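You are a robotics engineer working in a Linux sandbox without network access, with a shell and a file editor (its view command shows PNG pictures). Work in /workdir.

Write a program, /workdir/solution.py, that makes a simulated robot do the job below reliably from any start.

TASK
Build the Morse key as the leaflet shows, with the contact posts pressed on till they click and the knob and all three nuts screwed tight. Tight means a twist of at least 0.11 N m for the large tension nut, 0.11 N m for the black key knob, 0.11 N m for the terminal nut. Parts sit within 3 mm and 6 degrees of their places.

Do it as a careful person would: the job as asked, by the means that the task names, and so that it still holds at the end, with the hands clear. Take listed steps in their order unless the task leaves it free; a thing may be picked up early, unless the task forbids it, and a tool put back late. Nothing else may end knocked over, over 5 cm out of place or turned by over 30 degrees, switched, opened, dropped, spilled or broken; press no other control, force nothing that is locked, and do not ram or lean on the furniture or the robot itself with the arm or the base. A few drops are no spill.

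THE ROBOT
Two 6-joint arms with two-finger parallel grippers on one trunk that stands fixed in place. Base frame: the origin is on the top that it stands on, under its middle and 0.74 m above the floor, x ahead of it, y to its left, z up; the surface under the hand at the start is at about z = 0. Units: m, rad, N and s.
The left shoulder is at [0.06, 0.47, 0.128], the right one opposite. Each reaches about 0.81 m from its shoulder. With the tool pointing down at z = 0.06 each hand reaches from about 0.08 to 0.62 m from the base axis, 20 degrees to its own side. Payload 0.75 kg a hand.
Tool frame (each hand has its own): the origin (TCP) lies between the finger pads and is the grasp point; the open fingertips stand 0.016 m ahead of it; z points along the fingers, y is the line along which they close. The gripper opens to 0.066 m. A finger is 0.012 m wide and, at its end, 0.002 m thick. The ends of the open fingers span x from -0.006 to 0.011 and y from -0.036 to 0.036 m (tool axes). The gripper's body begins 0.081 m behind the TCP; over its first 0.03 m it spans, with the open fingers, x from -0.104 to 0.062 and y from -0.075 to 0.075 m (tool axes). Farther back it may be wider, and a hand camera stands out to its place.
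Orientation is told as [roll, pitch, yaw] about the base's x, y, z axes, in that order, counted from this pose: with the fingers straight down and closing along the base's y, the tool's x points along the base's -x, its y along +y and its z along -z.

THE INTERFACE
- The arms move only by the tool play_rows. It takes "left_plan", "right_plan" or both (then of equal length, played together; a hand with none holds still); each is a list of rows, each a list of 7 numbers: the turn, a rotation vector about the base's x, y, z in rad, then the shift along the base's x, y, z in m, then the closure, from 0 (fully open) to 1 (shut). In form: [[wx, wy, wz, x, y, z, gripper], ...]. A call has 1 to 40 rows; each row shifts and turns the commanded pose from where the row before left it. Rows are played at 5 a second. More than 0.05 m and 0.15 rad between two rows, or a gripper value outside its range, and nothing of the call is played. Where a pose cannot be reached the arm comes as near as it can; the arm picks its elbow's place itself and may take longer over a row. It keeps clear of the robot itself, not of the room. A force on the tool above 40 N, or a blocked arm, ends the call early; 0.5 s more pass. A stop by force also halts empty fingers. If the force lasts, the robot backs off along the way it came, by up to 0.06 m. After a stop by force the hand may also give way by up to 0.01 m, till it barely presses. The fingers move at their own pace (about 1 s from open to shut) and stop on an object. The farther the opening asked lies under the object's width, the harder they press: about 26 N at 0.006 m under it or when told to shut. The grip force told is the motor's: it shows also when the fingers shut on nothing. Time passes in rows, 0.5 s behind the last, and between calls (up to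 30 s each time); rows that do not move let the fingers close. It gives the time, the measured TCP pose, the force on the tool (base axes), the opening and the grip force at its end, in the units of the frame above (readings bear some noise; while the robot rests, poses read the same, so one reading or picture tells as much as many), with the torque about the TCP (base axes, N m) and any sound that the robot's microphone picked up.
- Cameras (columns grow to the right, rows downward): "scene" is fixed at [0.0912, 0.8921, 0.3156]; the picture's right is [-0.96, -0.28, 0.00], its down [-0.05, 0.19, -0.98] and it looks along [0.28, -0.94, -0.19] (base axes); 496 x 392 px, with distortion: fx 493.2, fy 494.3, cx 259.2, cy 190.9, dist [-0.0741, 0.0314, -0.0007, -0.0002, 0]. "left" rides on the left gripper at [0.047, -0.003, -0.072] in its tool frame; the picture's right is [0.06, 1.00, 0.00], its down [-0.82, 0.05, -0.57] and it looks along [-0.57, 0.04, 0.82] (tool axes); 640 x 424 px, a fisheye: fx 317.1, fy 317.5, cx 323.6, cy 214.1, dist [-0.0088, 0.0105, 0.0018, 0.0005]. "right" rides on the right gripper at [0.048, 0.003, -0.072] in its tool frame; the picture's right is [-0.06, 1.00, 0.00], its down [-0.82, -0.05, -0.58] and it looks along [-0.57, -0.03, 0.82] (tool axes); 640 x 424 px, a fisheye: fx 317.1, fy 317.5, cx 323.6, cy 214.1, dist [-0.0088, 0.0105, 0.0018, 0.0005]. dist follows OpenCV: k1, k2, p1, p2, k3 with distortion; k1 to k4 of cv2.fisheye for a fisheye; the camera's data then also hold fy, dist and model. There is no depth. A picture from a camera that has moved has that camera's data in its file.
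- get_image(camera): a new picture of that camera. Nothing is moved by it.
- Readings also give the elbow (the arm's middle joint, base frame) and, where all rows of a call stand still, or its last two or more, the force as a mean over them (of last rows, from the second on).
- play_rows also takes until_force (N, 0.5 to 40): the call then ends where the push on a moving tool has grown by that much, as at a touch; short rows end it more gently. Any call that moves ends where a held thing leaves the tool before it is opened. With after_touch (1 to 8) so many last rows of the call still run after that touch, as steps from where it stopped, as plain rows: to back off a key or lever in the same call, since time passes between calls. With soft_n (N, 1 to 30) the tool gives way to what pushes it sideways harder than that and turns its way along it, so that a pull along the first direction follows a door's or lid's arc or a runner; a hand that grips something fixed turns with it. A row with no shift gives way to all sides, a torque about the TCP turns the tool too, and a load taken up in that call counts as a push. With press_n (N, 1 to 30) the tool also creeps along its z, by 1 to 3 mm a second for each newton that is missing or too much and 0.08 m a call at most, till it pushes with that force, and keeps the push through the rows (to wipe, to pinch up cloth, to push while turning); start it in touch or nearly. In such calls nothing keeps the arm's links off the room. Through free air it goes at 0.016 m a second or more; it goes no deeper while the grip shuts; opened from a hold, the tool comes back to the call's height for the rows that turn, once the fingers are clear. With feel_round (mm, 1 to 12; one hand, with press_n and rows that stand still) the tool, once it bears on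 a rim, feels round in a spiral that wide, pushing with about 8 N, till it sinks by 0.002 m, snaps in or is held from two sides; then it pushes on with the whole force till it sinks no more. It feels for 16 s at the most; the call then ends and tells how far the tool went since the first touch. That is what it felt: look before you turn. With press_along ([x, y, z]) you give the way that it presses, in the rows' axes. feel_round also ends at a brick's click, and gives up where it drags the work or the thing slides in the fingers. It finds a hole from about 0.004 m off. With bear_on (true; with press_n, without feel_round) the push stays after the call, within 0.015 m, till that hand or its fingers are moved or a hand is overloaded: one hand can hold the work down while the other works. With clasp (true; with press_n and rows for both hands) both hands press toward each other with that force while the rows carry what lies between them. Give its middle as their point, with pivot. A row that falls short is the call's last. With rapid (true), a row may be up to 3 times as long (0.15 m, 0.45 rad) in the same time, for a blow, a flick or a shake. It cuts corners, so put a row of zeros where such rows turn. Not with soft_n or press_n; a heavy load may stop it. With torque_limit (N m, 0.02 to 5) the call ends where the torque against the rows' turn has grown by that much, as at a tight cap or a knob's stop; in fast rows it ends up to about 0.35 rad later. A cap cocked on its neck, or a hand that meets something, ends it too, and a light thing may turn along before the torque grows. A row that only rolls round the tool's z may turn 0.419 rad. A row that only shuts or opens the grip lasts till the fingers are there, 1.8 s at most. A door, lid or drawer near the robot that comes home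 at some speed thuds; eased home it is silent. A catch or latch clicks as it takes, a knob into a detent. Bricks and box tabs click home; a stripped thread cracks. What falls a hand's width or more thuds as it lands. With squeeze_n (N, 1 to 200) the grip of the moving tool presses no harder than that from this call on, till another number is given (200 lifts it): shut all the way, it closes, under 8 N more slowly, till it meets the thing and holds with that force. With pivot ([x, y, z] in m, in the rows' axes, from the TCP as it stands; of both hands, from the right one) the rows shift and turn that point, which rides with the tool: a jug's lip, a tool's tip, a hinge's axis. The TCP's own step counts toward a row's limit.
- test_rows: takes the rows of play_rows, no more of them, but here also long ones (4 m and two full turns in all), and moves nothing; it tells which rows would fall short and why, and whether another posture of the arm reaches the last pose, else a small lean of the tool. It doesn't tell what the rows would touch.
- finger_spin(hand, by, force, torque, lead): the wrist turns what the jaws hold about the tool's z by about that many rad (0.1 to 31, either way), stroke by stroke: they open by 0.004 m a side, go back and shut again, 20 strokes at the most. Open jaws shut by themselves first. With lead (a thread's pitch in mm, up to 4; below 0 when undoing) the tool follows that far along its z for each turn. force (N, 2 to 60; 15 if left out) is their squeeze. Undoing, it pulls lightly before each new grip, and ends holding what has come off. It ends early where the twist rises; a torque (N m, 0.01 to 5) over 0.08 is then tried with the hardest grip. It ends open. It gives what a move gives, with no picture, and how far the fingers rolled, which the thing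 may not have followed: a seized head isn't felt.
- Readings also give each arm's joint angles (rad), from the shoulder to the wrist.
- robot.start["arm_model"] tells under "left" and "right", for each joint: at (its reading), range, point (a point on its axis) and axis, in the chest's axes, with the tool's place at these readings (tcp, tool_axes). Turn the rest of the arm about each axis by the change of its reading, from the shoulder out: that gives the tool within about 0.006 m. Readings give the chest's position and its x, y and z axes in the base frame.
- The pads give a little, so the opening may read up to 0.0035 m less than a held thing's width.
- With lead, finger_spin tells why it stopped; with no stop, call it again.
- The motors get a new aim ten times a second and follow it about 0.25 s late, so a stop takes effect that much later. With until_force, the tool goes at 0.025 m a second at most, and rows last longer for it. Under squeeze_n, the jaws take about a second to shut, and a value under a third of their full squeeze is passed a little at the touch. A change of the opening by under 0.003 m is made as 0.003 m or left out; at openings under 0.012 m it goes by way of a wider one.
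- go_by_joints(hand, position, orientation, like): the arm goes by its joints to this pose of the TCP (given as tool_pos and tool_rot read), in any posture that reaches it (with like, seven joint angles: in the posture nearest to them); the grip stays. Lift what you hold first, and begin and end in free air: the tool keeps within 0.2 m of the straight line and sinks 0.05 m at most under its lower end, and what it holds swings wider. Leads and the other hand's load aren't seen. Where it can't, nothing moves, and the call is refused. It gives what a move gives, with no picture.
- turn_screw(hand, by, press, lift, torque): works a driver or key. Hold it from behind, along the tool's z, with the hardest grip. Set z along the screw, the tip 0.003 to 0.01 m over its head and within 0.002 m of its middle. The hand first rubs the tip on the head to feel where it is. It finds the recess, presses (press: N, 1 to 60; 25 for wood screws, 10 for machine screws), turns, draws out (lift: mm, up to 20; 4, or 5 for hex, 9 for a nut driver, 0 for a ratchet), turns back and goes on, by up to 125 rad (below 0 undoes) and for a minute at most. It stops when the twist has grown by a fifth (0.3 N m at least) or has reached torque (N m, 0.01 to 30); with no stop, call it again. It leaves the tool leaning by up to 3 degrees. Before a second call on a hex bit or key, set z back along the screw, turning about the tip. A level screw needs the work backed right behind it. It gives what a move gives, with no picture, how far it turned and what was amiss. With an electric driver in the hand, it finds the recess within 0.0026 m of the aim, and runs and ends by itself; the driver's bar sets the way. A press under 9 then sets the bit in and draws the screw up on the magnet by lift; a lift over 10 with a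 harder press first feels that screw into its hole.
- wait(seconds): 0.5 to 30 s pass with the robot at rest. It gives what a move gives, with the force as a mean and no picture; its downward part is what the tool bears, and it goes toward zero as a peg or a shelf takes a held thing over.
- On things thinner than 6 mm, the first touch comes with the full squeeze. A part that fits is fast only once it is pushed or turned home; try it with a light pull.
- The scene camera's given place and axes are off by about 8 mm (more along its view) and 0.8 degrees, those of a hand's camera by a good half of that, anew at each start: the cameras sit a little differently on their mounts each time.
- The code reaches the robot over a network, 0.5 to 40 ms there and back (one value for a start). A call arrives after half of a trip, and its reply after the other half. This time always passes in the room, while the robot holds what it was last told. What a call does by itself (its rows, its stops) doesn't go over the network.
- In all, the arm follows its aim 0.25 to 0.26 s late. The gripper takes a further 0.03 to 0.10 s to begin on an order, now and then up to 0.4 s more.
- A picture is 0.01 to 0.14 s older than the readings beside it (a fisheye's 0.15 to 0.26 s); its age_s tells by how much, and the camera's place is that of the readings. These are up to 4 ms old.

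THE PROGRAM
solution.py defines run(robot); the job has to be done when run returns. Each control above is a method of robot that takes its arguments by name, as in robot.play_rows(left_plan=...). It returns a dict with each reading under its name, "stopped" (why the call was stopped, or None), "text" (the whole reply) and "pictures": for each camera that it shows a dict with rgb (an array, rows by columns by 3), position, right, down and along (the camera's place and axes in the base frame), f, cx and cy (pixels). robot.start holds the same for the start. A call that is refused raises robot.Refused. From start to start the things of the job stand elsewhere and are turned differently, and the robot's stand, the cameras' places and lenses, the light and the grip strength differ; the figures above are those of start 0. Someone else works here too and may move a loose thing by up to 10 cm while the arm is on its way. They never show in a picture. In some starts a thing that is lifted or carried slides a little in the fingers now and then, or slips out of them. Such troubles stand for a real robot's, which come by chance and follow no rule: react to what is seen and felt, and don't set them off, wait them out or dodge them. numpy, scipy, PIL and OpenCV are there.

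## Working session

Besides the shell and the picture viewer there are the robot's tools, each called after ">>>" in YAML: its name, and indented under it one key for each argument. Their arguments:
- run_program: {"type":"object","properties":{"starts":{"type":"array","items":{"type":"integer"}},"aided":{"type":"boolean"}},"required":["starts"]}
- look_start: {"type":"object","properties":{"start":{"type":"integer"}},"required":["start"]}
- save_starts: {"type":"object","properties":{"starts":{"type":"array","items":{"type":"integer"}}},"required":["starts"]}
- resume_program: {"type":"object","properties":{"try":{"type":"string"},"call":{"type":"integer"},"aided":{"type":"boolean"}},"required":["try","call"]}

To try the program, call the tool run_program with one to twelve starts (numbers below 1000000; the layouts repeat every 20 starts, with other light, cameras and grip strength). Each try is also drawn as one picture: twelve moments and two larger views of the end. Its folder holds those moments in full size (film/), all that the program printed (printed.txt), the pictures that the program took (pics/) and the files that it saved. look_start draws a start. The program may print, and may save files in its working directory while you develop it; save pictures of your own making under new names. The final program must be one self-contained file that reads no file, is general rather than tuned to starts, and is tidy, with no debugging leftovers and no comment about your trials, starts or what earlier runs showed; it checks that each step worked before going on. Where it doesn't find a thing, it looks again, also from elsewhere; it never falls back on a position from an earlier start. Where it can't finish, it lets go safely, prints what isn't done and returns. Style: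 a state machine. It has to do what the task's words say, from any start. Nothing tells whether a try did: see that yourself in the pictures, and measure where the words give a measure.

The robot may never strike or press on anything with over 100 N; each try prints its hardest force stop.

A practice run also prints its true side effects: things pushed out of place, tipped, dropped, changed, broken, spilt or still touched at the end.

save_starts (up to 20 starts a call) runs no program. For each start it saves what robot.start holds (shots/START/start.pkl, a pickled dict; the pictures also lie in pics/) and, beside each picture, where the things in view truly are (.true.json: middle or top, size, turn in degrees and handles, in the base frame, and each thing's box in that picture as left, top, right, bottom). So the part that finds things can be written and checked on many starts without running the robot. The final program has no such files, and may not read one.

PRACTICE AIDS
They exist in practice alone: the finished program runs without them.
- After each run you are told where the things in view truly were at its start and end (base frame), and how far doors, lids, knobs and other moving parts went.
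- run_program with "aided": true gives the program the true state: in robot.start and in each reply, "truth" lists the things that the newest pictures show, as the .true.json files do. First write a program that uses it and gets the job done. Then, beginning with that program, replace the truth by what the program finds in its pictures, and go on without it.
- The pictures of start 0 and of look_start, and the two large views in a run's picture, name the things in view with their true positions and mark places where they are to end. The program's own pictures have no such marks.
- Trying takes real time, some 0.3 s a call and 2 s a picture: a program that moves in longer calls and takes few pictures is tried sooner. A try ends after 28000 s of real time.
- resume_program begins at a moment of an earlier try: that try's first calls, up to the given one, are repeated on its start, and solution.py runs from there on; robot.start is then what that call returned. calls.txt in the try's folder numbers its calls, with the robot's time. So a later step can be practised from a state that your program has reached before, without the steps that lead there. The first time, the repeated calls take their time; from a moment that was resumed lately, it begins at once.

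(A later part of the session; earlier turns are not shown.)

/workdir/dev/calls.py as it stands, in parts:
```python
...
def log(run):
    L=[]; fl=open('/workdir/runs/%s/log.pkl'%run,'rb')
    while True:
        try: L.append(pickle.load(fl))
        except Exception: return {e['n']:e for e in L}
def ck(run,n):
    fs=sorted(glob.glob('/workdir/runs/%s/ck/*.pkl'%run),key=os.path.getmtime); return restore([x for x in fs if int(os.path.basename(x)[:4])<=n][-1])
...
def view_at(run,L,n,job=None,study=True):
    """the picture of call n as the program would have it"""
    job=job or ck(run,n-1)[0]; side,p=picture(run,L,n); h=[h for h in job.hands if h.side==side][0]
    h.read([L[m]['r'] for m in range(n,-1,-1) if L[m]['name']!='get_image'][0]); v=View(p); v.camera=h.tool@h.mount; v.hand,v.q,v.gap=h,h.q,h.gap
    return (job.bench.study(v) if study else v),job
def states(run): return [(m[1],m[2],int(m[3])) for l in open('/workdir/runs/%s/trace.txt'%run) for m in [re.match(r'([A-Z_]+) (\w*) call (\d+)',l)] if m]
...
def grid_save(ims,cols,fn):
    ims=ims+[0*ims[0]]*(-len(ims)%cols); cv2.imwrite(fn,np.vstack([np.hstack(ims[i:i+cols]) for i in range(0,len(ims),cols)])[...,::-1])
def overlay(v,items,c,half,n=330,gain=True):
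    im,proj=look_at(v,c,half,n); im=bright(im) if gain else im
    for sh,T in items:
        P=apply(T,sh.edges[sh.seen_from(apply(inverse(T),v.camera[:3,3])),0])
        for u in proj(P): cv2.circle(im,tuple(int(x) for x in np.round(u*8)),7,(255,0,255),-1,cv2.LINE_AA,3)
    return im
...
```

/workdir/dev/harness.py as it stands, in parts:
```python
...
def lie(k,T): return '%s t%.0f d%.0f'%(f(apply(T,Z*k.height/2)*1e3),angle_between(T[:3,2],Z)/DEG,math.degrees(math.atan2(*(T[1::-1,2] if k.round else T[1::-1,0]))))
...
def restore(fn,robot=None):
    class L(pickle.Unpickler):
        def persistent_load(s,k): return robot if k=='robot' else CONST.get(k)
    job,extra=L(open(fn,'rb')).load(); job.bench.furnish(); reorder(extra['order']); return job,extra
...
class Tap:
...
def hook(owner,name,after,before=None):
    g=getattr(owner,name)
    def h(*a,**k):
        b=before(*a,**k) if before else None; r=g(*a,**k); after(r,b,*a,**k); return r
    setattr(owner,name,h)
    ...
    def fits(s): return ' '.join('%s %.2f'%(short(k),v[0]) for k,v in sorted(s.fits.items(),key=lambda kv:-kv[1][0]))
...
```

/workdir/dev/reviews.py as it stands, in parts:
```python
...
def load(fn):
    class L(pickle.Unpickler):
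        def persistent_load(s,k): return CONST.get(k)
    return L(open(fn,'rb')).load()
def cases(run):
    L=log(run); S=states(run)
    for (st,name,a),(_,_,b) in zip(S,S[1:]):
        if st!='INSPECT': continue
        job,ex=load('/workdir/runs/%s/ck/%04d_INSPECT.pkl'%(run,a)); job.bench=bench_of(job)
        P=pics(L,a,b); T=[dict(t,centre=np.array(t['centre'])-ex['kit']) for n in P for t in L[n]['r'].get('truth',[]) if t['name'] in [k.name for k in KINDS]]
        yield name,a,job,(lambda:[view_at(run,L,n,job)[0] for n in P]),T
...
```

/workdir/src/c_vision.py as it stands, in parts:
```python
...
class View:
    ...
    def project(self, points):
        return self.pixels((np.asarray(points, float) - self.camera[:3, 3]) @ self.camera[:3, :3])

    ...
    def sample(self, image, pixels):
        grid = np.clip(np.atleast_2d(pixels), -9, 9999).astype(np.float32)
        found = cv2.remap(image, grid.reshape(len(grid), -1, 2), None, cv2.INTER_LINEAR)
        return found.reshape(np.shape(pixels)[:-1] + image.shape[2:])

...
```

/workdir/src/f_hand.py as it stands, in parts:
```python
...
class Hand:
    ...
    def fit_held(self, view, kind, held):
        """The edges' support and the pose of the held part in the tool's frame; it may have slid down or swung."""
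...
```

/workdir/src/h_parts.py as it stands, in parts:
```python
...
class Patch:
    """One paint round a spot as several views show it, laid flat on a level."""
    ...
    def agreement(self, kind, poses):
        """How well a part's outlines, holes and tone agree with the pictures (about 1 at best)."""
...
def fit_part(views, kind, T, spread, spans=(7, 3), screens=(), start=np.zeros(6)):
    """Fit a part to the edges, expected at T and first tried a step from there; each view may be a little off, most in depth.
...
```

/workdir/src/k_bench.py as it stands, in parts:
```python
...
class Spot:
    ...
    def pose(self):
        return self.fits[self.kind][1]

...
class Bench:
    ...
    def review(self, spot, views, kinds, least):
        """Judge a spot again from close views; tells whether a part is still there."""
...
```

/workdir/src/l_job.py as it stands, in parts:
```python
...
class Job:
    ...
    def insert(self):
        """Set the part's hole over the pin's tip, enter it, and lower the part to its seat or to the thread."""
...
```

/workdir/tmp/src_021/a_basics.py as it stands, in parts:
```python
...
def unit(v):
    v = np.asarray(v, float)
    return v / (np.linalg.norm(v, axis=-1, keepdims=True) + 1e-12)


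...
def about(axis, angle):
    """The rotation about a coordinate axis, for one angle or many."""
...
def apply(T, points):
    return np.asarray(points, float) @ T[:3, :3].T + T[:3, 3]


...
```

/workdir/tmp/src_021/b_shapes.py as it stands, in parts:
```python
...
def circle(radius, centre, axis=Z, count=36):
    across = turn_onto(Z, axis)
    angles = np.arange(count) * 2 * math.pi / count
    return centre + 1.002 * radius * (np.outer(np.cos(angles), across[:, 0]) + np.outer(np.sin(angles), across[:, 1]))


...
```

View /workdir/tmp/a.png

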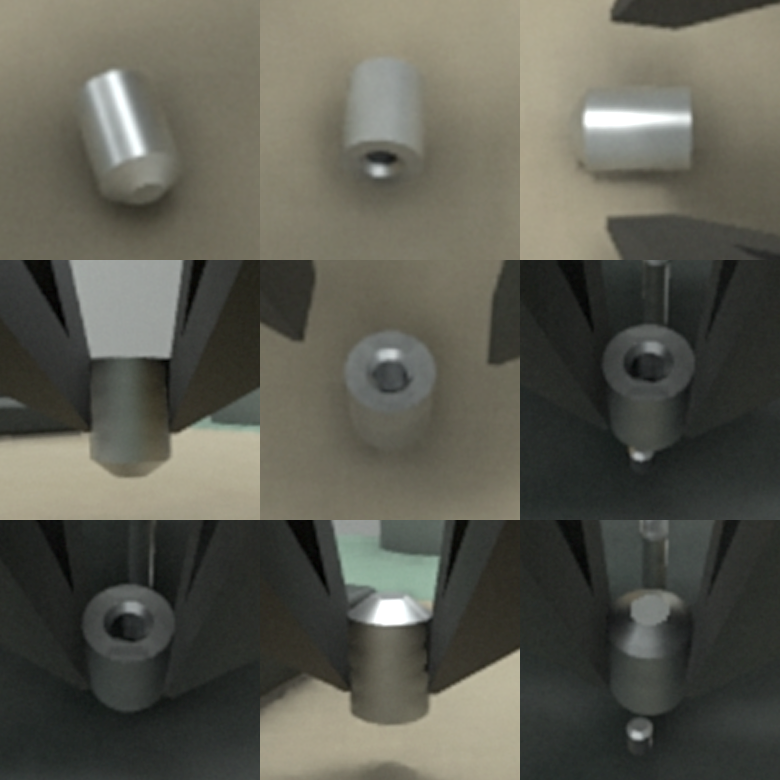

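```bash
cd /workdir; cat dev/reviews.py; python - <<'E'
import sys; sys.path.insert(0,'/workdir/dev')
from calls import *
run='023_start27'; L=log(run); job,_=ck(run,30)
V=[view_at(run,L,n,job)[0] for n in (33,35)]
print(job.spot.centre,job.spot.direction)
def show(r,b,V,k,T,spread,*a): print('fit',lie(k,T),'->',lie(k,r[0]),'sup %.2f'%r[2],end=' ')
hook(lib,'fit_part',show)
hook(Patch,'agreement',lambda r,*a:print('agr %.2f'%r))
print(job.bench.review(job.spot,V,{POST},.5))
E
```

```text
"""Collects the close views of all INSPECT states of some runs (tmp/insp.pkl), and judges them with the present code."""
import sys; sys.path.insert(0,'/workdir/dev')
from calls import *
def bench_of(job):
    b=Bench(job.calibration,job.hands); b.leaflet,b.clutter=job.bench.leaflet,job.bench.clutter
    b.fitted=[s for s in job.bench.fitted if isinstance(s,Step)]; b.lever_play=getattr(job.bench,'lever_play',np.eye(4)); b.furnish(); return b
def load(fn):
    class L(pickle.Unpickler):
        def persistent_load(s,k): return CONST.get(k)
    return L(open(fn,'rb')).load()
def cases(run):
    L=log(run); S=states(run)
    for (st,name,a),(_,_,b) in zip(S,S[1:]):
        if st!='INSPECT': continue
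        job,ex=load('/workdir/runs/%s/ck/%04d_INSPECT.pkl'%(run,a)); job.bench=bench_of(job)
        P=pics(L,a,b); T=[dict(t,centre=np.array(t['centre'])-ex['kit']) for n in P for t in L[n]['r'].get('truth',[]) if t['name'] in [k.name for k in KINDS]]
        yield name,a,job,(lambda:[view_at(run,L,n,job)[0] for n in P]),T
if __name__=='__main__':
    names=sys.argv[2].split(',') if len(sys.argv)>2 else None
    for run in sys.argv[1].split(','):
        for name,a,job,views,T in cases(run):
            if names and name not in names: continue
            s=job.spot; job.bench.spots=[s]; ok=job.bench.review(s,views(),KINDS,0.2); t=min(T,key=lambda t:norm((t['centre']-s.centre)[:2]),default=None)
            if not ok: print(run,name,a,'nothing'); continue
            k=[k for k in KINDS if k.name==t['name']][0]; sc,P=s.fits.get(k,(0,np.eye(4))); e=(apply(P,Z*k.height/2)-t['centre'])*1e3; tl=angle_between(P[:3,2],Z)/DEG; tt=t['tilt']
            if k.two_way: tl,tt=min(tl,180-tl),min(tt,180-tt)
            other=max([v[0] for kk,v in s.fits.items() if kk is not k],default=0)
            if sc<.68 or other>sc-.05 or norm(e)>2.5 or abs(tl-tt)>6: print(run,name,a,short(k),'t%d/%d'%(tl,tt),f(e),' '.join('%s %.2f'%(short(k),v[0]) for k,v in sorted(s.fits.items(),key=lambda kv:-kv[1][0])))
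[0.06 0.17 0.02] -0.6949420706278004
fit [55.5 174.5 17.1] t90 d-23 -> [55.1 173.6 17.1] t90 d-19 sup 0.28 agr 0.74
fit [53.1 176.9 17.1] t90 d135 -> [53.6 176.1 17.1] t90 d139 sup 0.45 agr 0.79
fit [53.7 175.7 20.0] t0 d0 -> [54.7 175.7 20.0] t0 d-180 sup 0.25 agr 0.81
fit [55.5 176.3 19.8] t143 d68 -> [56.6 176.2 19.9] t143 d61 sup 0.22 agr 0.61
fit [55.5 173.9 19.8] t143 d-45 -> [56.0 173.0 19.8] t143 d-54 sup 0.32 agr 0.66
fit [51.9 175.7 19.8] t143 d-135 -> [51.2 175.4 19.8] t143 d-147 sup 0.21 agr 0.51
fit [52.5 176.3 19.8] t143 d135 -> [52.2 176.2 19.9] t143 d136 sup 0.29 agr 0.65
fit [54.9 174.5 17.1] t90 d-67 -> [56.1 174.8 17.1] t90 d-68 sup 0.33 agr 0.67
fit [53.1 175.7 17.1] t90 d180 -> [53.4 176.1 17.1] t90 d-178 sup 0.25 agr 0.69
True
```

```bash
cd /workdir; cat > dev/flips.py <<'E'
import sys; sys.path.insert(0,'/workdir/dev')
from calls import *
for d in sorted(glob.glob('/workdir/runs/%s_*'%sys.argv[1])):
    run=os.path.basename(d); L=log(run); S=states(run); out=[]
    for (p,_,_),(st,name,a) in zip(S,S[1:]):
        if p!='CARRY' or st not in('INSERT','SET_DOWN') or name not in('post','nut','tnut','knob'): continue
        job,_=restore(glob.glob(d+'/ck/%04d_%s.pkl'%(a,st))[0]); v,_=view_at(run,L,a,job,False); k=job.kind
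        F=job.held@pose(Z*k.height,about(1,math.pi))
        s0=job.hand.fit_held(v,k,job.held)[0]; s1=job.hand.fit_held(v,k,F)[0]
        out.append('%s@%d%s %.2f/%.2f'%(name,a,st[0],s0,s1))
    print(run[9:],' '.join(out))
E
python dev/flips.py 023
```

```text
21 nut@71I 0.69/0.35 post@340S 0.57/0.47 post@362S 0.58/0.73 post@381I 0.47/0.56 post@441S 0.75/0.59 post@456I 0.67/0.58 post@501S 0.76/0.72 post@520I 0.72/0.57 nut@746I 0.70/0.30 tnut@1023I 0.67/0.37 knob@1173I 0.74/0.52
22 post@44S 0.75/0.57 post@63I 0.72/0.65 post@113S 0.66/0.44 post@132S 0.75/0.55 post@147I 0.73/0.60 tnut@425I 0.74/0.34 knob@581I 0.72/0.54 nut@864I 0.72/0.36 nut@1320I 0.68/0.36
23 post@43S 0.66/0.56 post@63S 0.75/0.53 post@78I 0.76/0.67 post@104S 0.78/0.60 post@118I 0.78/0.65 nut@355I 0.66/0.32 nut@522I 0.71/0.35 tnut@826I 0.71/0.34 knob@962I 0.74/0.50
24 post@44S 0.59/0.51 post@109S 0.75/0.71 post@123I 0.74/0.58 post@159S 0.69/0.52 post@177S 0.69/0.62 post@193I 0.75/0.62 nut@468I 0.68/0.43 nut@640S 0.70/0.71 nut@660S 0.60/0.52 nut@680I 0.78/0.39 tnut@956I 0.71/0.38 knob@1098I 0.65/0.46
25 post@48S 0.64/0.68 post@70S 0.75/0.57 post@84I 0.71/0.59 post@115S 0.56/0.63 post@135S 0.73/0.54 post@149I 0.79/0.66 nut@315I 0.66/0.38 nut@457I 0.72/0.41 tnut@836I 0.71/0.36 knob@985I 0.76/0.53
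26 
27 post@44S 0.63/0.76 post@62I 0.63/0.64 post@137S 0.51/0.48 post@153I 0.66/0.72 post@232S 0.51/0.54 post@246I 0.50/0.52 post@318S 0.71/0.62 post@334I 0.71/0.63 post@364S 0.66/0.66 post@379I 0.66/0.59 nut@564I 0.73/0.37 nut@832I 0.66/0.35 tnut@1149I 0.74/0.27 knob@1362I 0.68/0.42
28 post@48S 0.53/0.43 post@65S 0.65/0.53 post@80I 0.69/0.61 post@140S 0.53/0.62 post@158S 0.71/0.52 post@174I 0.78/0.62 nut@324I 0.66/0.38 nut@563I 0.68/0.41 tnut@809S 0.74/0.37 tnut@830S 0.71/0.34 tnut@844I 0.65/0.39 knob@983I 0.63/0.50
29 post@43S 0.77/0.73 post@56I 0.68/0.61 post@96S 0.83/0.68 post@113I 0.74/0.62 nut@349S 0.60/0.40 nut@364I 0.69/0.36 nut@603I 0.67/0.38 tnut@939I 0.67/0.35 knob@1199I 0.71/0.47
30 post@47S 0.66/0.50 post@64S 0.77/0.54 post@79I 0.74/0.62 post@125S 0.66/0.61 post@143I 0.72/0.63 nut@368I 0.73/0.38 nut@749I 0.71/0.41 tnut@1122I 0.70/0.25 knob@1284I 0.64/0.43
31 post@44S 0.69/0.61 post@66S 0.73/0.63 post@81I 0.64/0.59 post@118S 0.68/0.37 post@145S 0.72/0.56 post@160I 0.70/0.58 nut@391S 0.67/0.43 nut@412I 0.69/0.35 nut@648I 0.68/0.34 tnut@924S 0.34/0.41 tnut@948I 0.66/0.36 knob@1147I 0.67/0.52
32 post@45S 0.53/0.46 post@62S 0.67/0.54 post@76I 0.64/0.54 post@110S 0.72/0.52 post@128I 0.68/0.58 nut@353I 0.71/0.37 nut@502I 0.65/0.36 nut@580S 0.60/0.44 nut@593I 0.63/0.40 tnut@884I 0.81/0.42 knob@1104S 0.65/0.49 knob@1125I 0.66/0.49
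```

```bash
cd /workdir; awk '/^INSPECT post/{p=1} /^CHECK post call 398/{exit} p{print}' runs/023_start21/trace.txt | grep -v '^   #\|push' | cut -c1-170; for s in 25 28; do awk '/^INSPECT spring/{exit} {print}' runs/023_start$s/trace.txt | grep 'held\|review\|^CARRY' | cut -c1-150; done
```

```text
INSPECT post call 317 sim 371 real 861 cpu 37
   review False post 0.88 spring 0.69 nut 0.64 bush 0.55 [113.2 67.4 17.0] t90 d-95 true [152 88 7] t90 y-135
INSPECT post call 321 sim 380 real 876 cpu 38
   review True post 0.69 spring 0.63 nut 0.56 [151.7 87.9 7.1] t90 d-25 true [152 88 7] t90 y-135
PLAN post call 325 sim 394 real 896 cpu 40
   plan Llay 22.8(-9,23>24)@50,128
PICK post call 325 sim 394 real 897 cpu 40
   confirm 0.95 [153.1 89.0 7.2] t90 d-45 by [3.4 3.9 0.1] true [152 88 7] t90 y-135
   settle 7 [-0.3 -0.5 0.4 1.6 0.0 1.5]
   grip 13.0 29.1
CARRY post call 338 sim 417 real 951 cpu 41
   held 0.57 [-0.1 -0.2 -0.3 -0.1 0.1 -1.1] gap 13.0 [57.3 118.4 31.0] t90 d-60 true [56 117 30] t89 y-151
SET_DOWN post call 340 sim 419 real 957 cpu 41
   settle 0 [0.1 0.1 0.5 -1.0 0.1 -0.5]
   lower 1 [0.2 0.1 -0.2 -0.6 0.3 -0.4] F [-0.1, -1.4, 5.5] 
INSPECT post call 345 sim 426 real 972 cpu 41
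   review True post 0.85 spring 0.67 nut 0.63 [52.0 120.8 17.0] t90 d118 true [53 116 17] t90 y-150
PLAN post call 349 sim 437 real 991 cpu 42
   plan Lstand 12.4(0,-30>59)@-84,90
PICK post call 349 sim 437 real 991 cpu 42
   confirm 0.87 [52.0 121.1 17.0] t90 d119 by [0.2 0.4 -0.0] true [53 116 17] t90 y-150
   settle 6 [0.2 0.0 0.2 0.4 0.0 0.4]
   grip 13.0 29.4
CARRY post call 360 sim 453 real 1017 cpu 42
   held 0.58 [0.0 -0.4 0.0 -0.0 0.1 -0.0] gap 13.0 [-82.0 88.3 32.6] t0 d42 true [-82 86 31] t180 y179
SET_DOWN post call 362 sim 458 real 1033 cpu 42
   settle 0 [-0.2 0.6 -0.1 0.8 0.9 -1.0]
   lower 2 [-0.1 -0.3 0.2 -1.0 0.0 2.1] F [-0.3, 26.7, 5.5] 
PLAN post call 368 sim 464 real 1047 cpu 43
   plan Rfit 0.3(0,-3>-3)
PICK post call 368 sim 464 real 1047 cpu 43
   confirm 0.77 [-84.3 89.9 20.1] t0 d-73 by [0.6 -0.1 0.1] true [-85 88 20] t180 y179
   settle 3 [0.4 0.2 -0.0 0.2 0.6 -0.2]
   grip 12.7 28.8
CARRY post call 377 sim 479 real 1075 cpu 43
   held 0.43 [-0.4 4.8 0.0 -1.3 -0.2 6.4] gap 12.7 [-45.1 -2.2 49.3] t5 d173 true [-43 -3 55] t180 y-77
   plan_on Rfit 0.1(0,2>2)
   SETBACK the contact post slid in the fingers
CARRY post call 379 sim 483 real 1088 cpu 43
   held 0.48 [1.0 -2.9 -0.0 -1.2 -0.2 1.8] gap 12.7 [-45.6 -3.3 54.0] t3 d162 true [-50 -3 61] t175 y103
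INSERT post call 381 sim 490 real 1106 cpu 43
   settle 2 [0.1 -0.1 0.0 -0.0 -0.2 -0.7]
   held 0.48 [-0.1 0.5 0.2 -0.7 -0.0 1.5] gap 12.7 [-44.8 -2.1 47.0] t0 d-34 true [-49 -2 57] t178 y104
   settle 5 [0.3 0.4 -0.1 0.1 0.2 -1.2]
   lower 1 [0.2 0.4 -0.2 -0.2 0.5 -0.7] F [0.7, -0.4, 5.3] 
   lower 1 [0.3 0.3 -0.2 -0.6 0.2 -0.9] F [1.1, 0.8, 5.5] 
   review True post 1.04 spring 0.62 nut 0.52 [148.6 -121.6 9.8] t143 d40 true [149 -122 10] t143 y12
CARRY post call 46 sim 92 real 241 cpu 33
   held 0.64 [-0.2 -2.1 -0.1 -0.1 0.0 0.1] gap 12.4 [-56.5 -121.3 27.6] t88 d0 true [-58 -117 28] t90 y-90
   review True post 0.86 spring 0.71 nut 0.62 bush 0.57 [-58.3 -116.2 17.1] t90 d-0 true [-58 -115 17] t90 y-90
CARRY post call 68 sim 130 real 311 cpu 34
   held 0.75 [-0.2 -0.2 0.2 -0.3 0.0 -0.2] gap 12.7 [-56.3 -121.4 30.3] t1 d168 true [-56 -121 31] t1 y43
CARRY post call 82 sim 154 real 354 cpu 34
   held 0.71 [-0.2 -0.4 -0.0 -0.1 -0.0 -0.4] gap 12.4 [-41.6 -1.1 56.7] t0 d21 true [-41 0 57] t0 y162
   held 0.74 [0.0 0.2 0.0 0.1 -0.0 -0.0] gap 12.4 [-42.5 -1.5 48.0] t0 d142 true [-43 -1 48] t0 y162
   review True post 0.78 spring 0.68 nut 0.65 [171.0 -58.5 7.0] t90 d68 true [171 -59 7] t90 y-22
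CARRY post call 113 sim 197 real 436 cpu 37
   held 0.56 [0.1 -0.2 0.2 -0.3 -0.1 -0.2] gap 13.0 [112.4 -121.0 28.0] t90 d90 true [113 -121 28] t90 y-178
   review True post 0.93 spring 0.71 nut 0.66 bush 0.51 [113.0 -122.6 17.0] t90 d-90 true [113 -121 17] t90 y-180
CARRY post call 133 sim 232 real 500 cpu 38
   held 0.73 [-0.5 0.2 0.7 0.1 -0.0 -0.1] gap 13.0 [55.4 -91.4 32.7] t2 d49 true [56 -92 32] t2 y114
CARRY post call 147 sim 256 real 548 cpu 39
   held 0.79 [-0.1 -0.1 0.0 -0.1 0.0 -0.9] gap 12.7 [49.2 -0.8 58.7] t0 d-144 true [50 1 59] t0 y124
   held 0.79 [-0.1 0.1 0.0 0.1 -0.0 -0.1] gap 12.7 [49.5 -0.1 48.8] t0 d73 true [50 0 49] t0 y124
   review True post 0.89 nut 0.63 spring 0.57 bush 0.54 [96.2 -172.8 17.1] t90 d-42 true [95 -172 17] t91 y-42
CARRY post call 46 sim 92 real 241 cpu 25
   held 0.53 [0.0 0.6 -0.0 -0.1 0.0 0.1] gap 13.2 [1.5 -118.3 30.6] t91 d0 true [0 -117 31] t90 y-78
   review True post 0.82 spring 0.64 nut 0.61 bush 0.53 [-1.0 -121.5 17.0] t90 d0 true [-1 -120 17] t90 y-90
CARRY post call 63 sim 121 real 304 cpu 26
   held 0.65 [-0.2 -1.3 0.3 -0.1 0.0 0.0] gap 13.0 [-27.0 -89.7 30.8] t0 d32 true [-27 -90 30] t1 y-13
CARRY post call 78 sim 145 real 351 cpu 27
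   held 0.70 [-0.4 0.2 -0.1 -0.1 -0.0 -0.6] gap 12.8 [-42.3 -0.3 58.5] t1 d-85 true [-42 1 58] t1 y-72
   held 0.65 [-0.3 -0.2 0.1 0.0 0.0 -0.1] gap 12.8 [-42.1 0.4 48.7] t0 d-166 true [-42 0 48] t0 y-72
   review True spring 0.80 post 0.63 nut 0.52 [-125.7 244.8 19.9] t0 d114 true [-125 245 20] t0 y150
   review True post 0.88 nut 0.68 spring 0.56 knob 0.52 bush 0.51 [158.2 75.8 7.1] t90 d93 true [158 76 7] t90 y3
   review True post 0.77 nut 0.65 bush 0.57 spring 0.54 [158.8 72.4 7.1] t90 d-87 true [158 76 7] t90 y3
CARRY post call 138 sim 240 real 566 cpu 35
   held 0.53 [-0.1 -0.9 0.2 -0.3 0.1 0.1] gap 13.2 [27.5 150.2 28.9] t91 d60 true [26 147 29] t90 y150
   review True post 0.94 nut 0.67 spring 0.66 bush 0.54 [26.6 145.5 17.0] t90 d-120 true [26 144 17] t91 y150
CARRY post call 156 sim 271 real 631 cpu 36
   held 0.71 [-0.1 -0.3 0.0 -0.6 0.0 0.2] gap 13.0 [29.3 181.5 32.6] t1 d-163 true [29 183 32] t1 y112
CARRY post call 172 sim 292 real 677 cpu 37
   held 0.77 [-0.0 -0.3 0.0 -0.1 -0.0 -0.2] gap 12.5 [50.4 -1.2 59.0] t0 d112 true [51 -1 59] t0 y112
   held 0.77 [-0.2 0.2 0.0 -0.0 0.1 0.1] gap 12.5 [50.2 -1.3 47.7] t0 d33 true [50 1 47] t1 y112
CARRY spring call 195 sim 320 real 731 cpu 38
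   held 0.58 [-0.0 0.0 -0.1 -0.3 0.1 1.0] gap 10.3 [-14.8 -1.2 98.6] t0 d164 true [-16 0 100] t1 y-175
   held 0.60 [0.1 -0.2 -0.1 -0.3 0.0 0.5] gap 10.3 [-12.5 0.1 86.9] t0 d-20 true [-14 1 88] t0 y-175
   review True cradle 1.14 [102.0 127.6 26.5] t0 d-110 true [101 129 27] t0 y-20
CARRY cradle call 226 sim 364 real 815 cpu 39
   held 0.58 [-0.2 0.4 -0.1 0.1 0.1 0.7] gap 29.7 [14.6 1.2 68.7] t1 d-1 true [14 2 69] t0 y89
   held 0.58 [-0.0 0.0 0.0 0.0 0.0 0.0] gap 29.7 [15.3 0.2 58.9] t0 d-0 true [14 1 58] t0 y90
   review True red 1.13 [-94.0 -242.8 14.9] t0 d33 true [-94 -242 15] t0 y-76
CARRY red call 254 sim 407 real 899 cpu 40
   held 0.69 [-0.8 0.7 -0.0 -0.3 -0.0 -0.8] gap 13.9 [59.5 -36.9 68.8] t1 d2 true [60 -36 68] t2 y-70
   held 0.71 [0.2 -0.7 -0.1 -0.1 0.0 0.1] gap 13.9 [59.4 -37.5 57.8] t1 d-177 true [58 -37 58] t0 y-70
   held 0.71 [-0.1 0.3 0.0 -0.1 -0.1 0.2] gap 13.9 [60.0 -37.7 65.8] t0 d51 true [59 -37 66] t0 y-70
   held 0.68 [-0.1 -0.4 0.1 -0.0 0.0 0.1] gap 13.9 [59.6 -38.0 59.2] t0 d-131 true [58 -38 59] t0 y-70
   review True green 1.14 [73.9 309.1 5.0] t0 d-161 true [72 310 5] t0 y176
CARRY green call 299 sim 468 real 1022 cpu 42
   held 0.70 [-0.2 0.6 0.0 0.2 0.0 -0.6] gap 13.9 [57.5 39.2 69.4] t1 d-55 true [57 40 70] t0 y-145
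   held 0.72 [-0.0 -0.6 0.1 0.1 0.0 -0.2] gap 13.9 [58.6 38.1 58.4] t0 d163 true [58 38 58] t0 y-145
   review True nut 1.06 [4.1 112.5 16.4] t0 d-79 true [3 112 17] t0 y-30
CARRY nut call 322 sim 502 real 1095 cpu 43
   held 0.67 [0.7 1.4 -0.0 -0.0 -0.1 -0.1] gap 15.8 [62.4 -38.5 74.6] t1 d-32 true [62 -38 74] t0 y-37
   held 0.68 [0.0 0.3 0.0 0.0 0.0 -0.0] gap 15.8 [60.1 -39.4 60.9] t0 d-87 true [59 -38 61] t2 y-37
   review False nut 0.97 post 0.61 bush 0.60 spring 0.48 [-43.8 -128.3 16.5] t0 d-98 true [-64 -81 17] t0 y144
   review True nut 1.08 [-64.3 -81.0 16.5] t0 d-143 true [-64 -81 17] t0 y144
CARRY nut call 561 sim 789 real 1717 cpu 53
   held 0.67 [0.4 0.1 0.1 -0.0 0.0 0.6] gap 15.8 [57.3 22.7 70.3] t0 d14 true [57 23 70] t0 y137
   held 0.67 [0.1 0.1 -0.2 -0.0 -0.0 0.1] gap 15.8 [59.1 25.9 59.0] t0 d-84 true [58 25 59] t1 y137
   review True lever 1.04 tnut 0.52 [-7.7 -175.5 30.0] t0 d-0 true [-8 -175 30] t0 y-90
CARRY lever call 704 sim 964 real 2108 cpu 56
   held 0.65 [-1.0 0.3 0.1 -0.1 -0.1 -0.3] gap 11.7 [-12.4 -2.9 99.1] t1 d-4 true [-14 -2 99] t1 y-93
   held 0.65 [0.8 0.0 -0.1 -0.2 0.0 -0.7] gap 11.7 [-10.0 -2.3 89.5] t1 d-4 true [-13 -3 88] t1 y-94
   held 0.65 [-0.5 -0.0 0.1 0.3 -0.0 0.8] gap 11.7 [-11.4 -2.2 95.9] t0 d-4 true [-13 -2 96] t1 y-94
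   held 0.63 [-1.4 -0.1 0.1 -0.1 0.1 -0.4] gap 11.7 [-8.6 -2.7 91.3] t2 d-4 true [-11 -3 90] t1 y-94
   review True plate 1.03 [60.9 -240.3 20.2] t0 d-125 true [60 -240 20] t0 y-90
CARRY plate call 753 sim 1025 real 2227 cpu 57
   held 0.70 [-0.3 -0.2 -0.1 -0.3 -0.1 -0.7] gap 38.3 [-73.8 1.4 88.2] t2 d-25 true [-74 2 88] t2 y-84
   held 0.65 [-0.4 -0.5 -0.2 -0.1 -0.1 0.1] gap 38.3 [-72.4 -1.1 79.7] t2 d-34 true [-73 0 79] t2 y-84
   review True bush 1.09 [-47.6 228.4 14.0] t0 d73 true [-49 228 14] t0 y-26
CARRY bush call 783 sim 1067 real 2295 cpu 58
   held 0.65 [0.8 0.4 -0.0 -0.3 0.1 -0.8] gap 14.1 [-17.5 -4.2 91.7] t1 d9 true [-18 -4 92] t1 y-42
   held 0.63 [0.4 0.4 -0.1 -0.1 -0.1 0.2] gap 14.1 [-17.4 -3.3 81.1] t1 d-1 true [-18 -3 81] t1 y-42
   review True tnut 1.10 [-154.1 54.3 10.8] t90 d-171 true [-155 54 10] t90 y-81
CARRY tnut call 807 sim 1102 real 2362 cpu 60
   held 0.74 [-0.0 -0.1 0.1 -0.3 -0.0 0.1] gap 20.9 [-84.2 91.7 32.0] t90 d30 true [-86 90 32] t90 y120
   review True tnut 1.16 [-84.4 87.1 20.8] t90 d30 true [-85 87 20] t90 y120
CARRY tnut call 828 sim 1137 real 2418 cpu 61
   held 0.70 [-0.2 3.9 -0.1 0.9 0.1 -0.3] gap 20.9 [-83.7 88.7 29.8] t3 d15 true [-85 89 29] t1 y-70
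CARRY tnut call 842 sim 1160 real 2458 cpu 61
   held 0.65 [-0.6 0.1 0.0 0.0 0.1 0.3] gap 20.7 [-19.6 -1.7 90.1] t1 d-142 true [-20 -2 90] t1 y-72
   held 0.63 [0.4 0.0 -0.1 -0.0 0.0 0.1] gap 20.7 [-17.5 -2.9 84.1] t0 d17 true [-18 -3 83] t0 y-72
   review True knob 0.87 [-34.2 -270.9 24.2] t0 d97 true [-34 -271 24] t0 y75
CARRY knob call 981 sim 1331 real 2863 cpu 64
   held 0.63 [0.6 0.3 0.4 0.4 -0.2 -0.3] gap 26.4 [-79.4 13.3 98.3] t1 d120 true [-79 14 98] t1 y86
   held 0.66 [0.7 0.3 0.4 0.2 -0.0 -0.5] gap 26.4 [-77.5 13.2 90.6] t0 d-147 true [-77 14 90] t1 y88
```

```bash
cd /workdir; cat > dev/ends.py <<'E'
"""Close views of posts: collects (tmp/ends.pkl) and compares each with its end-for-end twin."""
import sys; sys.path.insert(0,'/workdir/dev')
from reviews import *
def collect(runs):
    for run in runs:
        for name,a,job,views,T in cases(run):
            if name!='post': continue
            s=job.spot; job.bench.spots=[s]; V=views()
            if job.bench.review(s,V,{POST},0.2): yield run,a,V,s.pose,s.fits[POST][0]
if __name__=='__main__':
    runs=[os.path.basename(d) for p in sys.argv[1:] for d in sorted(glob.glob('/workdir/runs/%s_*'%p))]
    out=[]
    for run,a,V,T,sc in collect(runs):
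        for v in V: v.hand=None
        out.append((run,a,V,T,sc))
    pickle.dump(out,open('/workdir/tmp/ends.pkl','wb')); print(len(out))
E
ls runs | cut -c1-3 | uniq | tr '\n' ' '; time python dev/ends.py 023; python - <<'E'
import sys; sys.path.insert(0,'/workdir/dev')
from reviews import *
C=pickle.load(open('/workdir/tmp/ends.pkl','rb')); ims=[]
for i,(run,a,V,T,sc) in enumerate(C):
    V=sorted(V,key=lambda v:unit(v.camera[:3,3]-T[:3,3])@T[:3,2])
    row=[overlay(v,[],apply(T,POST.middle),.014,90) for v in V]; im=np.hstack(row); cv2.putText(im,'%d'%i,(2,12),0,.45,(255,255,0),1); ims.append(np.pad(im,((0,3),(0,6),(0,0))))
grid_save(ims,6,'tmp/a.png')
E
```

```text
002 003 004 005 006 007 008 009 010 011 012 013 014 015 016 017 018 019 020 021 022 023 54
real	0m40.667s
user	0m38.485s
sys	0m0.992s
```

View /workdir/tmp/a.png

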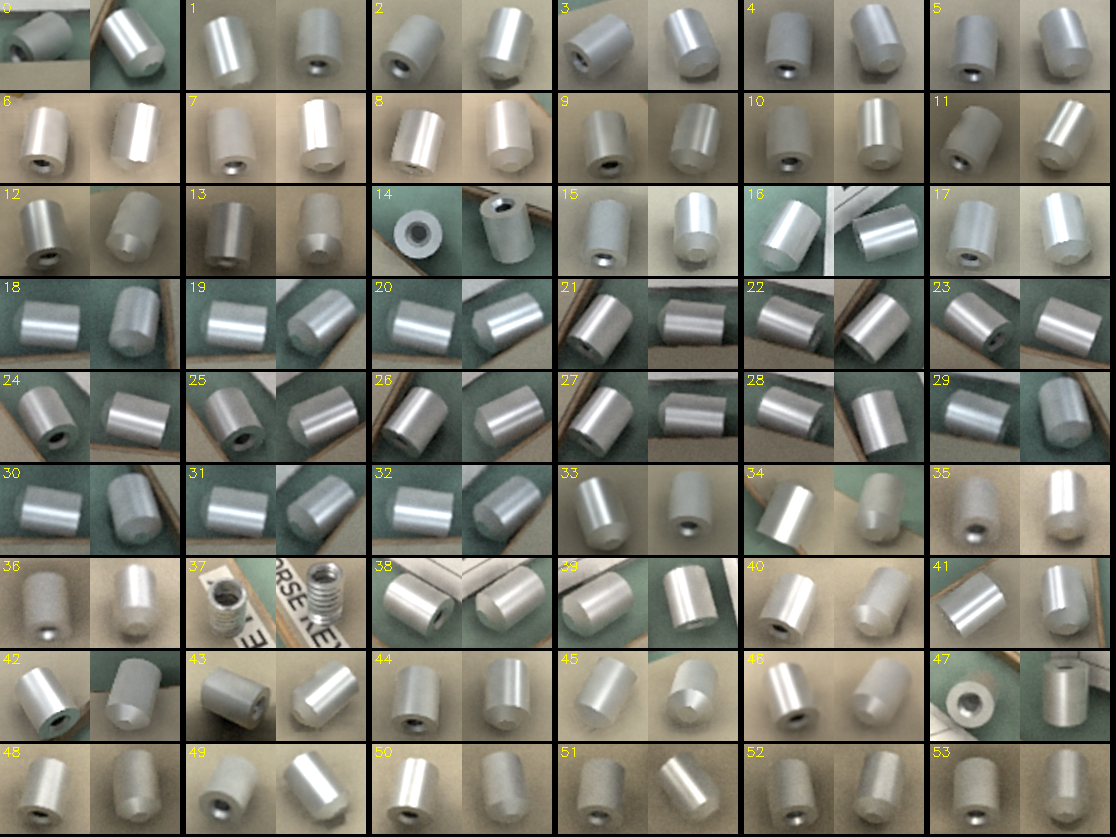

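```bash
cd /workdir; cat > /tmp/t.py <<'E'
import sys; sys.path.insert(0,'/workdir/dev')
from reviews import *
C=pickle.load(open('/workdir/tmp/ends.pkl','rb')); k=POST
def hole(V,poses):
    out=[]
    for v,T in zip(V,poses):
        if unit(v.camera[:3,3]-T[:3,3])@-T[:3,2]<.3: continue
        ring=lambda r:np.log(v.sample(v.rgb,v.project(apply(T,circle(r,0*Z,count=16)*MM))).mean(-1)+6)
        inner=np.sort(np.r_[ring(.8),ring(1.8),ring(2.6)]); out.append(np.percentile(ring(5.2),30)-inner[:10].mean())
    return max(out,default=0)
for i,(run,a,V,T,sc) in enumerate(C):
    patch=Patch(V,k.paint,apply(T,k.middle),0.016+1.15*max(k.radius,k.height)); r=[]
    for S in (T,T@pose(Z*k.height,about(1,math.pi))):
        found,poses,sup=fit_part(V,k,S,FLAT,(8,5,3)); r.append('agr %.2f sup %.2f hole %.2f'%(patch.agreement(k,poses),sup,hole(V,poses)))
    print(i,' | '.join(r),'  <<' if i in(1,16,33,39) else '')
E
python /tmp/t.py
```

```text
0 agr 0.75 sup 0.36 hole 0.45 | agr 0.70 sup 0.32 hole -0.34 
1 agr 0.90 sup 0.50 hole -0.10 | agr 0.87 sup 0.45 hole 0.90   <<
2 agr 0.97 sup 0.64 hole 0.93 | agr 0.80 sup 0.45 hole -0.10 
3 agr 0.90 sup 0.67 hole 0.68 | agr 0.82 sup 0.60 hole -0.05 
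4 agr 0.91 sup 0.67 hole 1.28 | agr 0.81 sup 0.57 hole -0.02 
5 agr 0.91 sup 0.63 hole 1.33 | agr 0.74 sup 0.48 hole -0.04 
6 agr 0.96 sup 0.58 hole 1.38 | agr 0.86 sup 0.55 hole 0.00 
7 agr 0.90 sup 0.57 hole 0.77 | agr 0.72 sup 0.45 hole -0.10 
8 agr 0.89 sup 0.66 hole 0.00 | agr 0.77 sup 0.47 hole -0.10 
9 agr 0.94 sup 0.61 hole 1.80 | agr 0.73 sup 0.44 hole -0.17 
10 agr 0.97 sup 0.61 hole 1.07 | agr 0.82 sup 0.56 hole -0.10 
11 agr 0.91 sup 0.66 hole 0.86 | agr 0.79 sup 0.55 hole -0.19 
12 agr 0.87 sup 0.69 hole 1.21 | agr 0.78 sup 0.61 hole -0.18 
13 agr 0.87 sup 0.62 hole 0.00 | agr 0.78 sup 0.50 hole 0.02 
14 agr 0.95 sup 0.77 hole 1.96 | agr 0.74 sup 0.71 hole 0.00 
15 agr 0.86 sup 0.61 hole 0.87 | agr 0.75 sup 0.47 hole -0.02 
16 agr 0.80 sup 0.57 hole -0.08 | agr 0.84 sup 0.71 hole 0.00   <<
17 agr 0.94 sup 0.64 hole 0.94 | agr 0.80 sup 0.59 hole -0.10 
18 agr 0.88 sup 0.74 hole 0.00 | agr 0.80 sup 0.57 hole -0.12 
19 agr 0.86 sup 0.75 hole 0.00 | agr 0.79 sup 0.60 hole -0.16 
20 agr 0.85 sup 0.71 hole 0.00 | agr 0.83 sup 0.50 hole -0.12 
21 agr 0.88 sup 0.71 hole 0.19 | agr 0.79 sup 0.42 hole 0.00 
22 agr 0.84 sup 0.62 hole 0.00 | agr 0.84 sup 0.44 hole 0.00 
23 agr 0.82 sup 0.73 hole 0.31 | agr 0.82 sup 0.66 hole 0.00 
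24 agr 0.91 sup 0.75 hole 1.55 | agr 0.79 sup 0.64 hole 0.00 
25 agr 0.93 sup 0.71 hole 1.15 | agr 0.79 sup 0.47 hole 0.00 
26 agr 0.86 sup 0.70 hole 0.20 | agr 0.82 sup 0.44 hole 0.00 
27 agr 0.87 sup 0.69 hole 0.01 | agr 0.82 sup 0.44 hole 0.00 
28 agr 0.85 sup 0.61 hole 0.00 | agr 0.82 sup 0.46 hole 0.00 
29 agr 0.89 sup 0.66 hole 0.00 | agr 0.80 sup 0.53 hole -0.13 
30 agr 0.87 sup 0.75 hole 0.00 | agr 0.78 sup 0.60 hole -0.13 
31 agr 0.87 sup 0.73 hole 0.00 | agr 0.80 sup 0.56 hole -0.25 
32 agr 0.86 sup 0.72 hole 0.00 | agr 0.78 sup 0.55 hole -0.18 
33 agr 0.79 sup 0.45 hole -0.23 | agr 0.93 sup 0.55 hole 0.89   <<
34 agr 0.88 sup 0.61 hole 0.00 | agr 0.80 sup 0.61 hole -0.04 
35 agr 0.93 sup 0.53 hole 0.88 | agr 0.79 sup 0.43 hole -0.19 
36 agr 0.83 sup 0.57 hole 0.55 | agr 0.64 sup 0.39 hole -0.08 
37 agr 0.68 sup 0.43 hole 1.09 | agr 0.48 sup 0.45 hole 0.00 
38 agr 0.82 sup 0.72 hole 0.60 | agr 0.68 sup 0.43 hole -0.26 
39 agr 0.75 sup 0.63 hole -0.14 | agr 0.81 sup 0.70 hole 0.00   <<
40 agr 0.91 sup 0.59 hole 1.43 | agr 0.76 sup 0.43 hole -0.08 
41 agr 0.92 sup 0.63 hole 0.00 | agr 0.79 sup 0.49 hole -0.06 
42 agr 0.93 sup 0.75 hole 1.86 | agr 0.72 sup 0.52 hole -0.26 
43 agr 0.86 sup 0.67 hole 0.04 | agr 0.86 sup 0.58 hole -0.10 
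44 agr 0.91 sup 0.63 hole 1.36 | agr 0.76 sup 0.47 hole -0.20 
45 agr 0.87 sup 0.54 hole 0.00 | agr 0.85 sup 0.51 hole -0.08 
46 agr 0.92 sup 0.56 hole 1.22 | agr 0.78 sup 0.54 hole -0.14 
47 agr 0.85 sup 0.65 hole 1.18 | agr 0.73 sup 0.55 hole 0.00 
48 agr 0.87 sup 0.68 hole 1.42 | agr 0.70 sup 0.37 hole -0.19 
49 agr 0.95 sup 0.58 hole 0.94 | agr 0.86 sup 0.53 hole 0.00 
50 agr 0.90 sup 0.58 hole 1.23 | agr 0.67 sup 0.42 hole -0.18 
51 agr 0.92 sup 0.53 hole 0.66 | agr 0.83 sup 0.42 hole 0.00 
52 agr 0.88 sup 0.64 hole 0.68 | agr 0.70 sup 0.50 hole -0.11 
53 agr 0.91 sup 0.57 hole 0.90 | agr 0.72 sup 0.45 hole -0.24 
```

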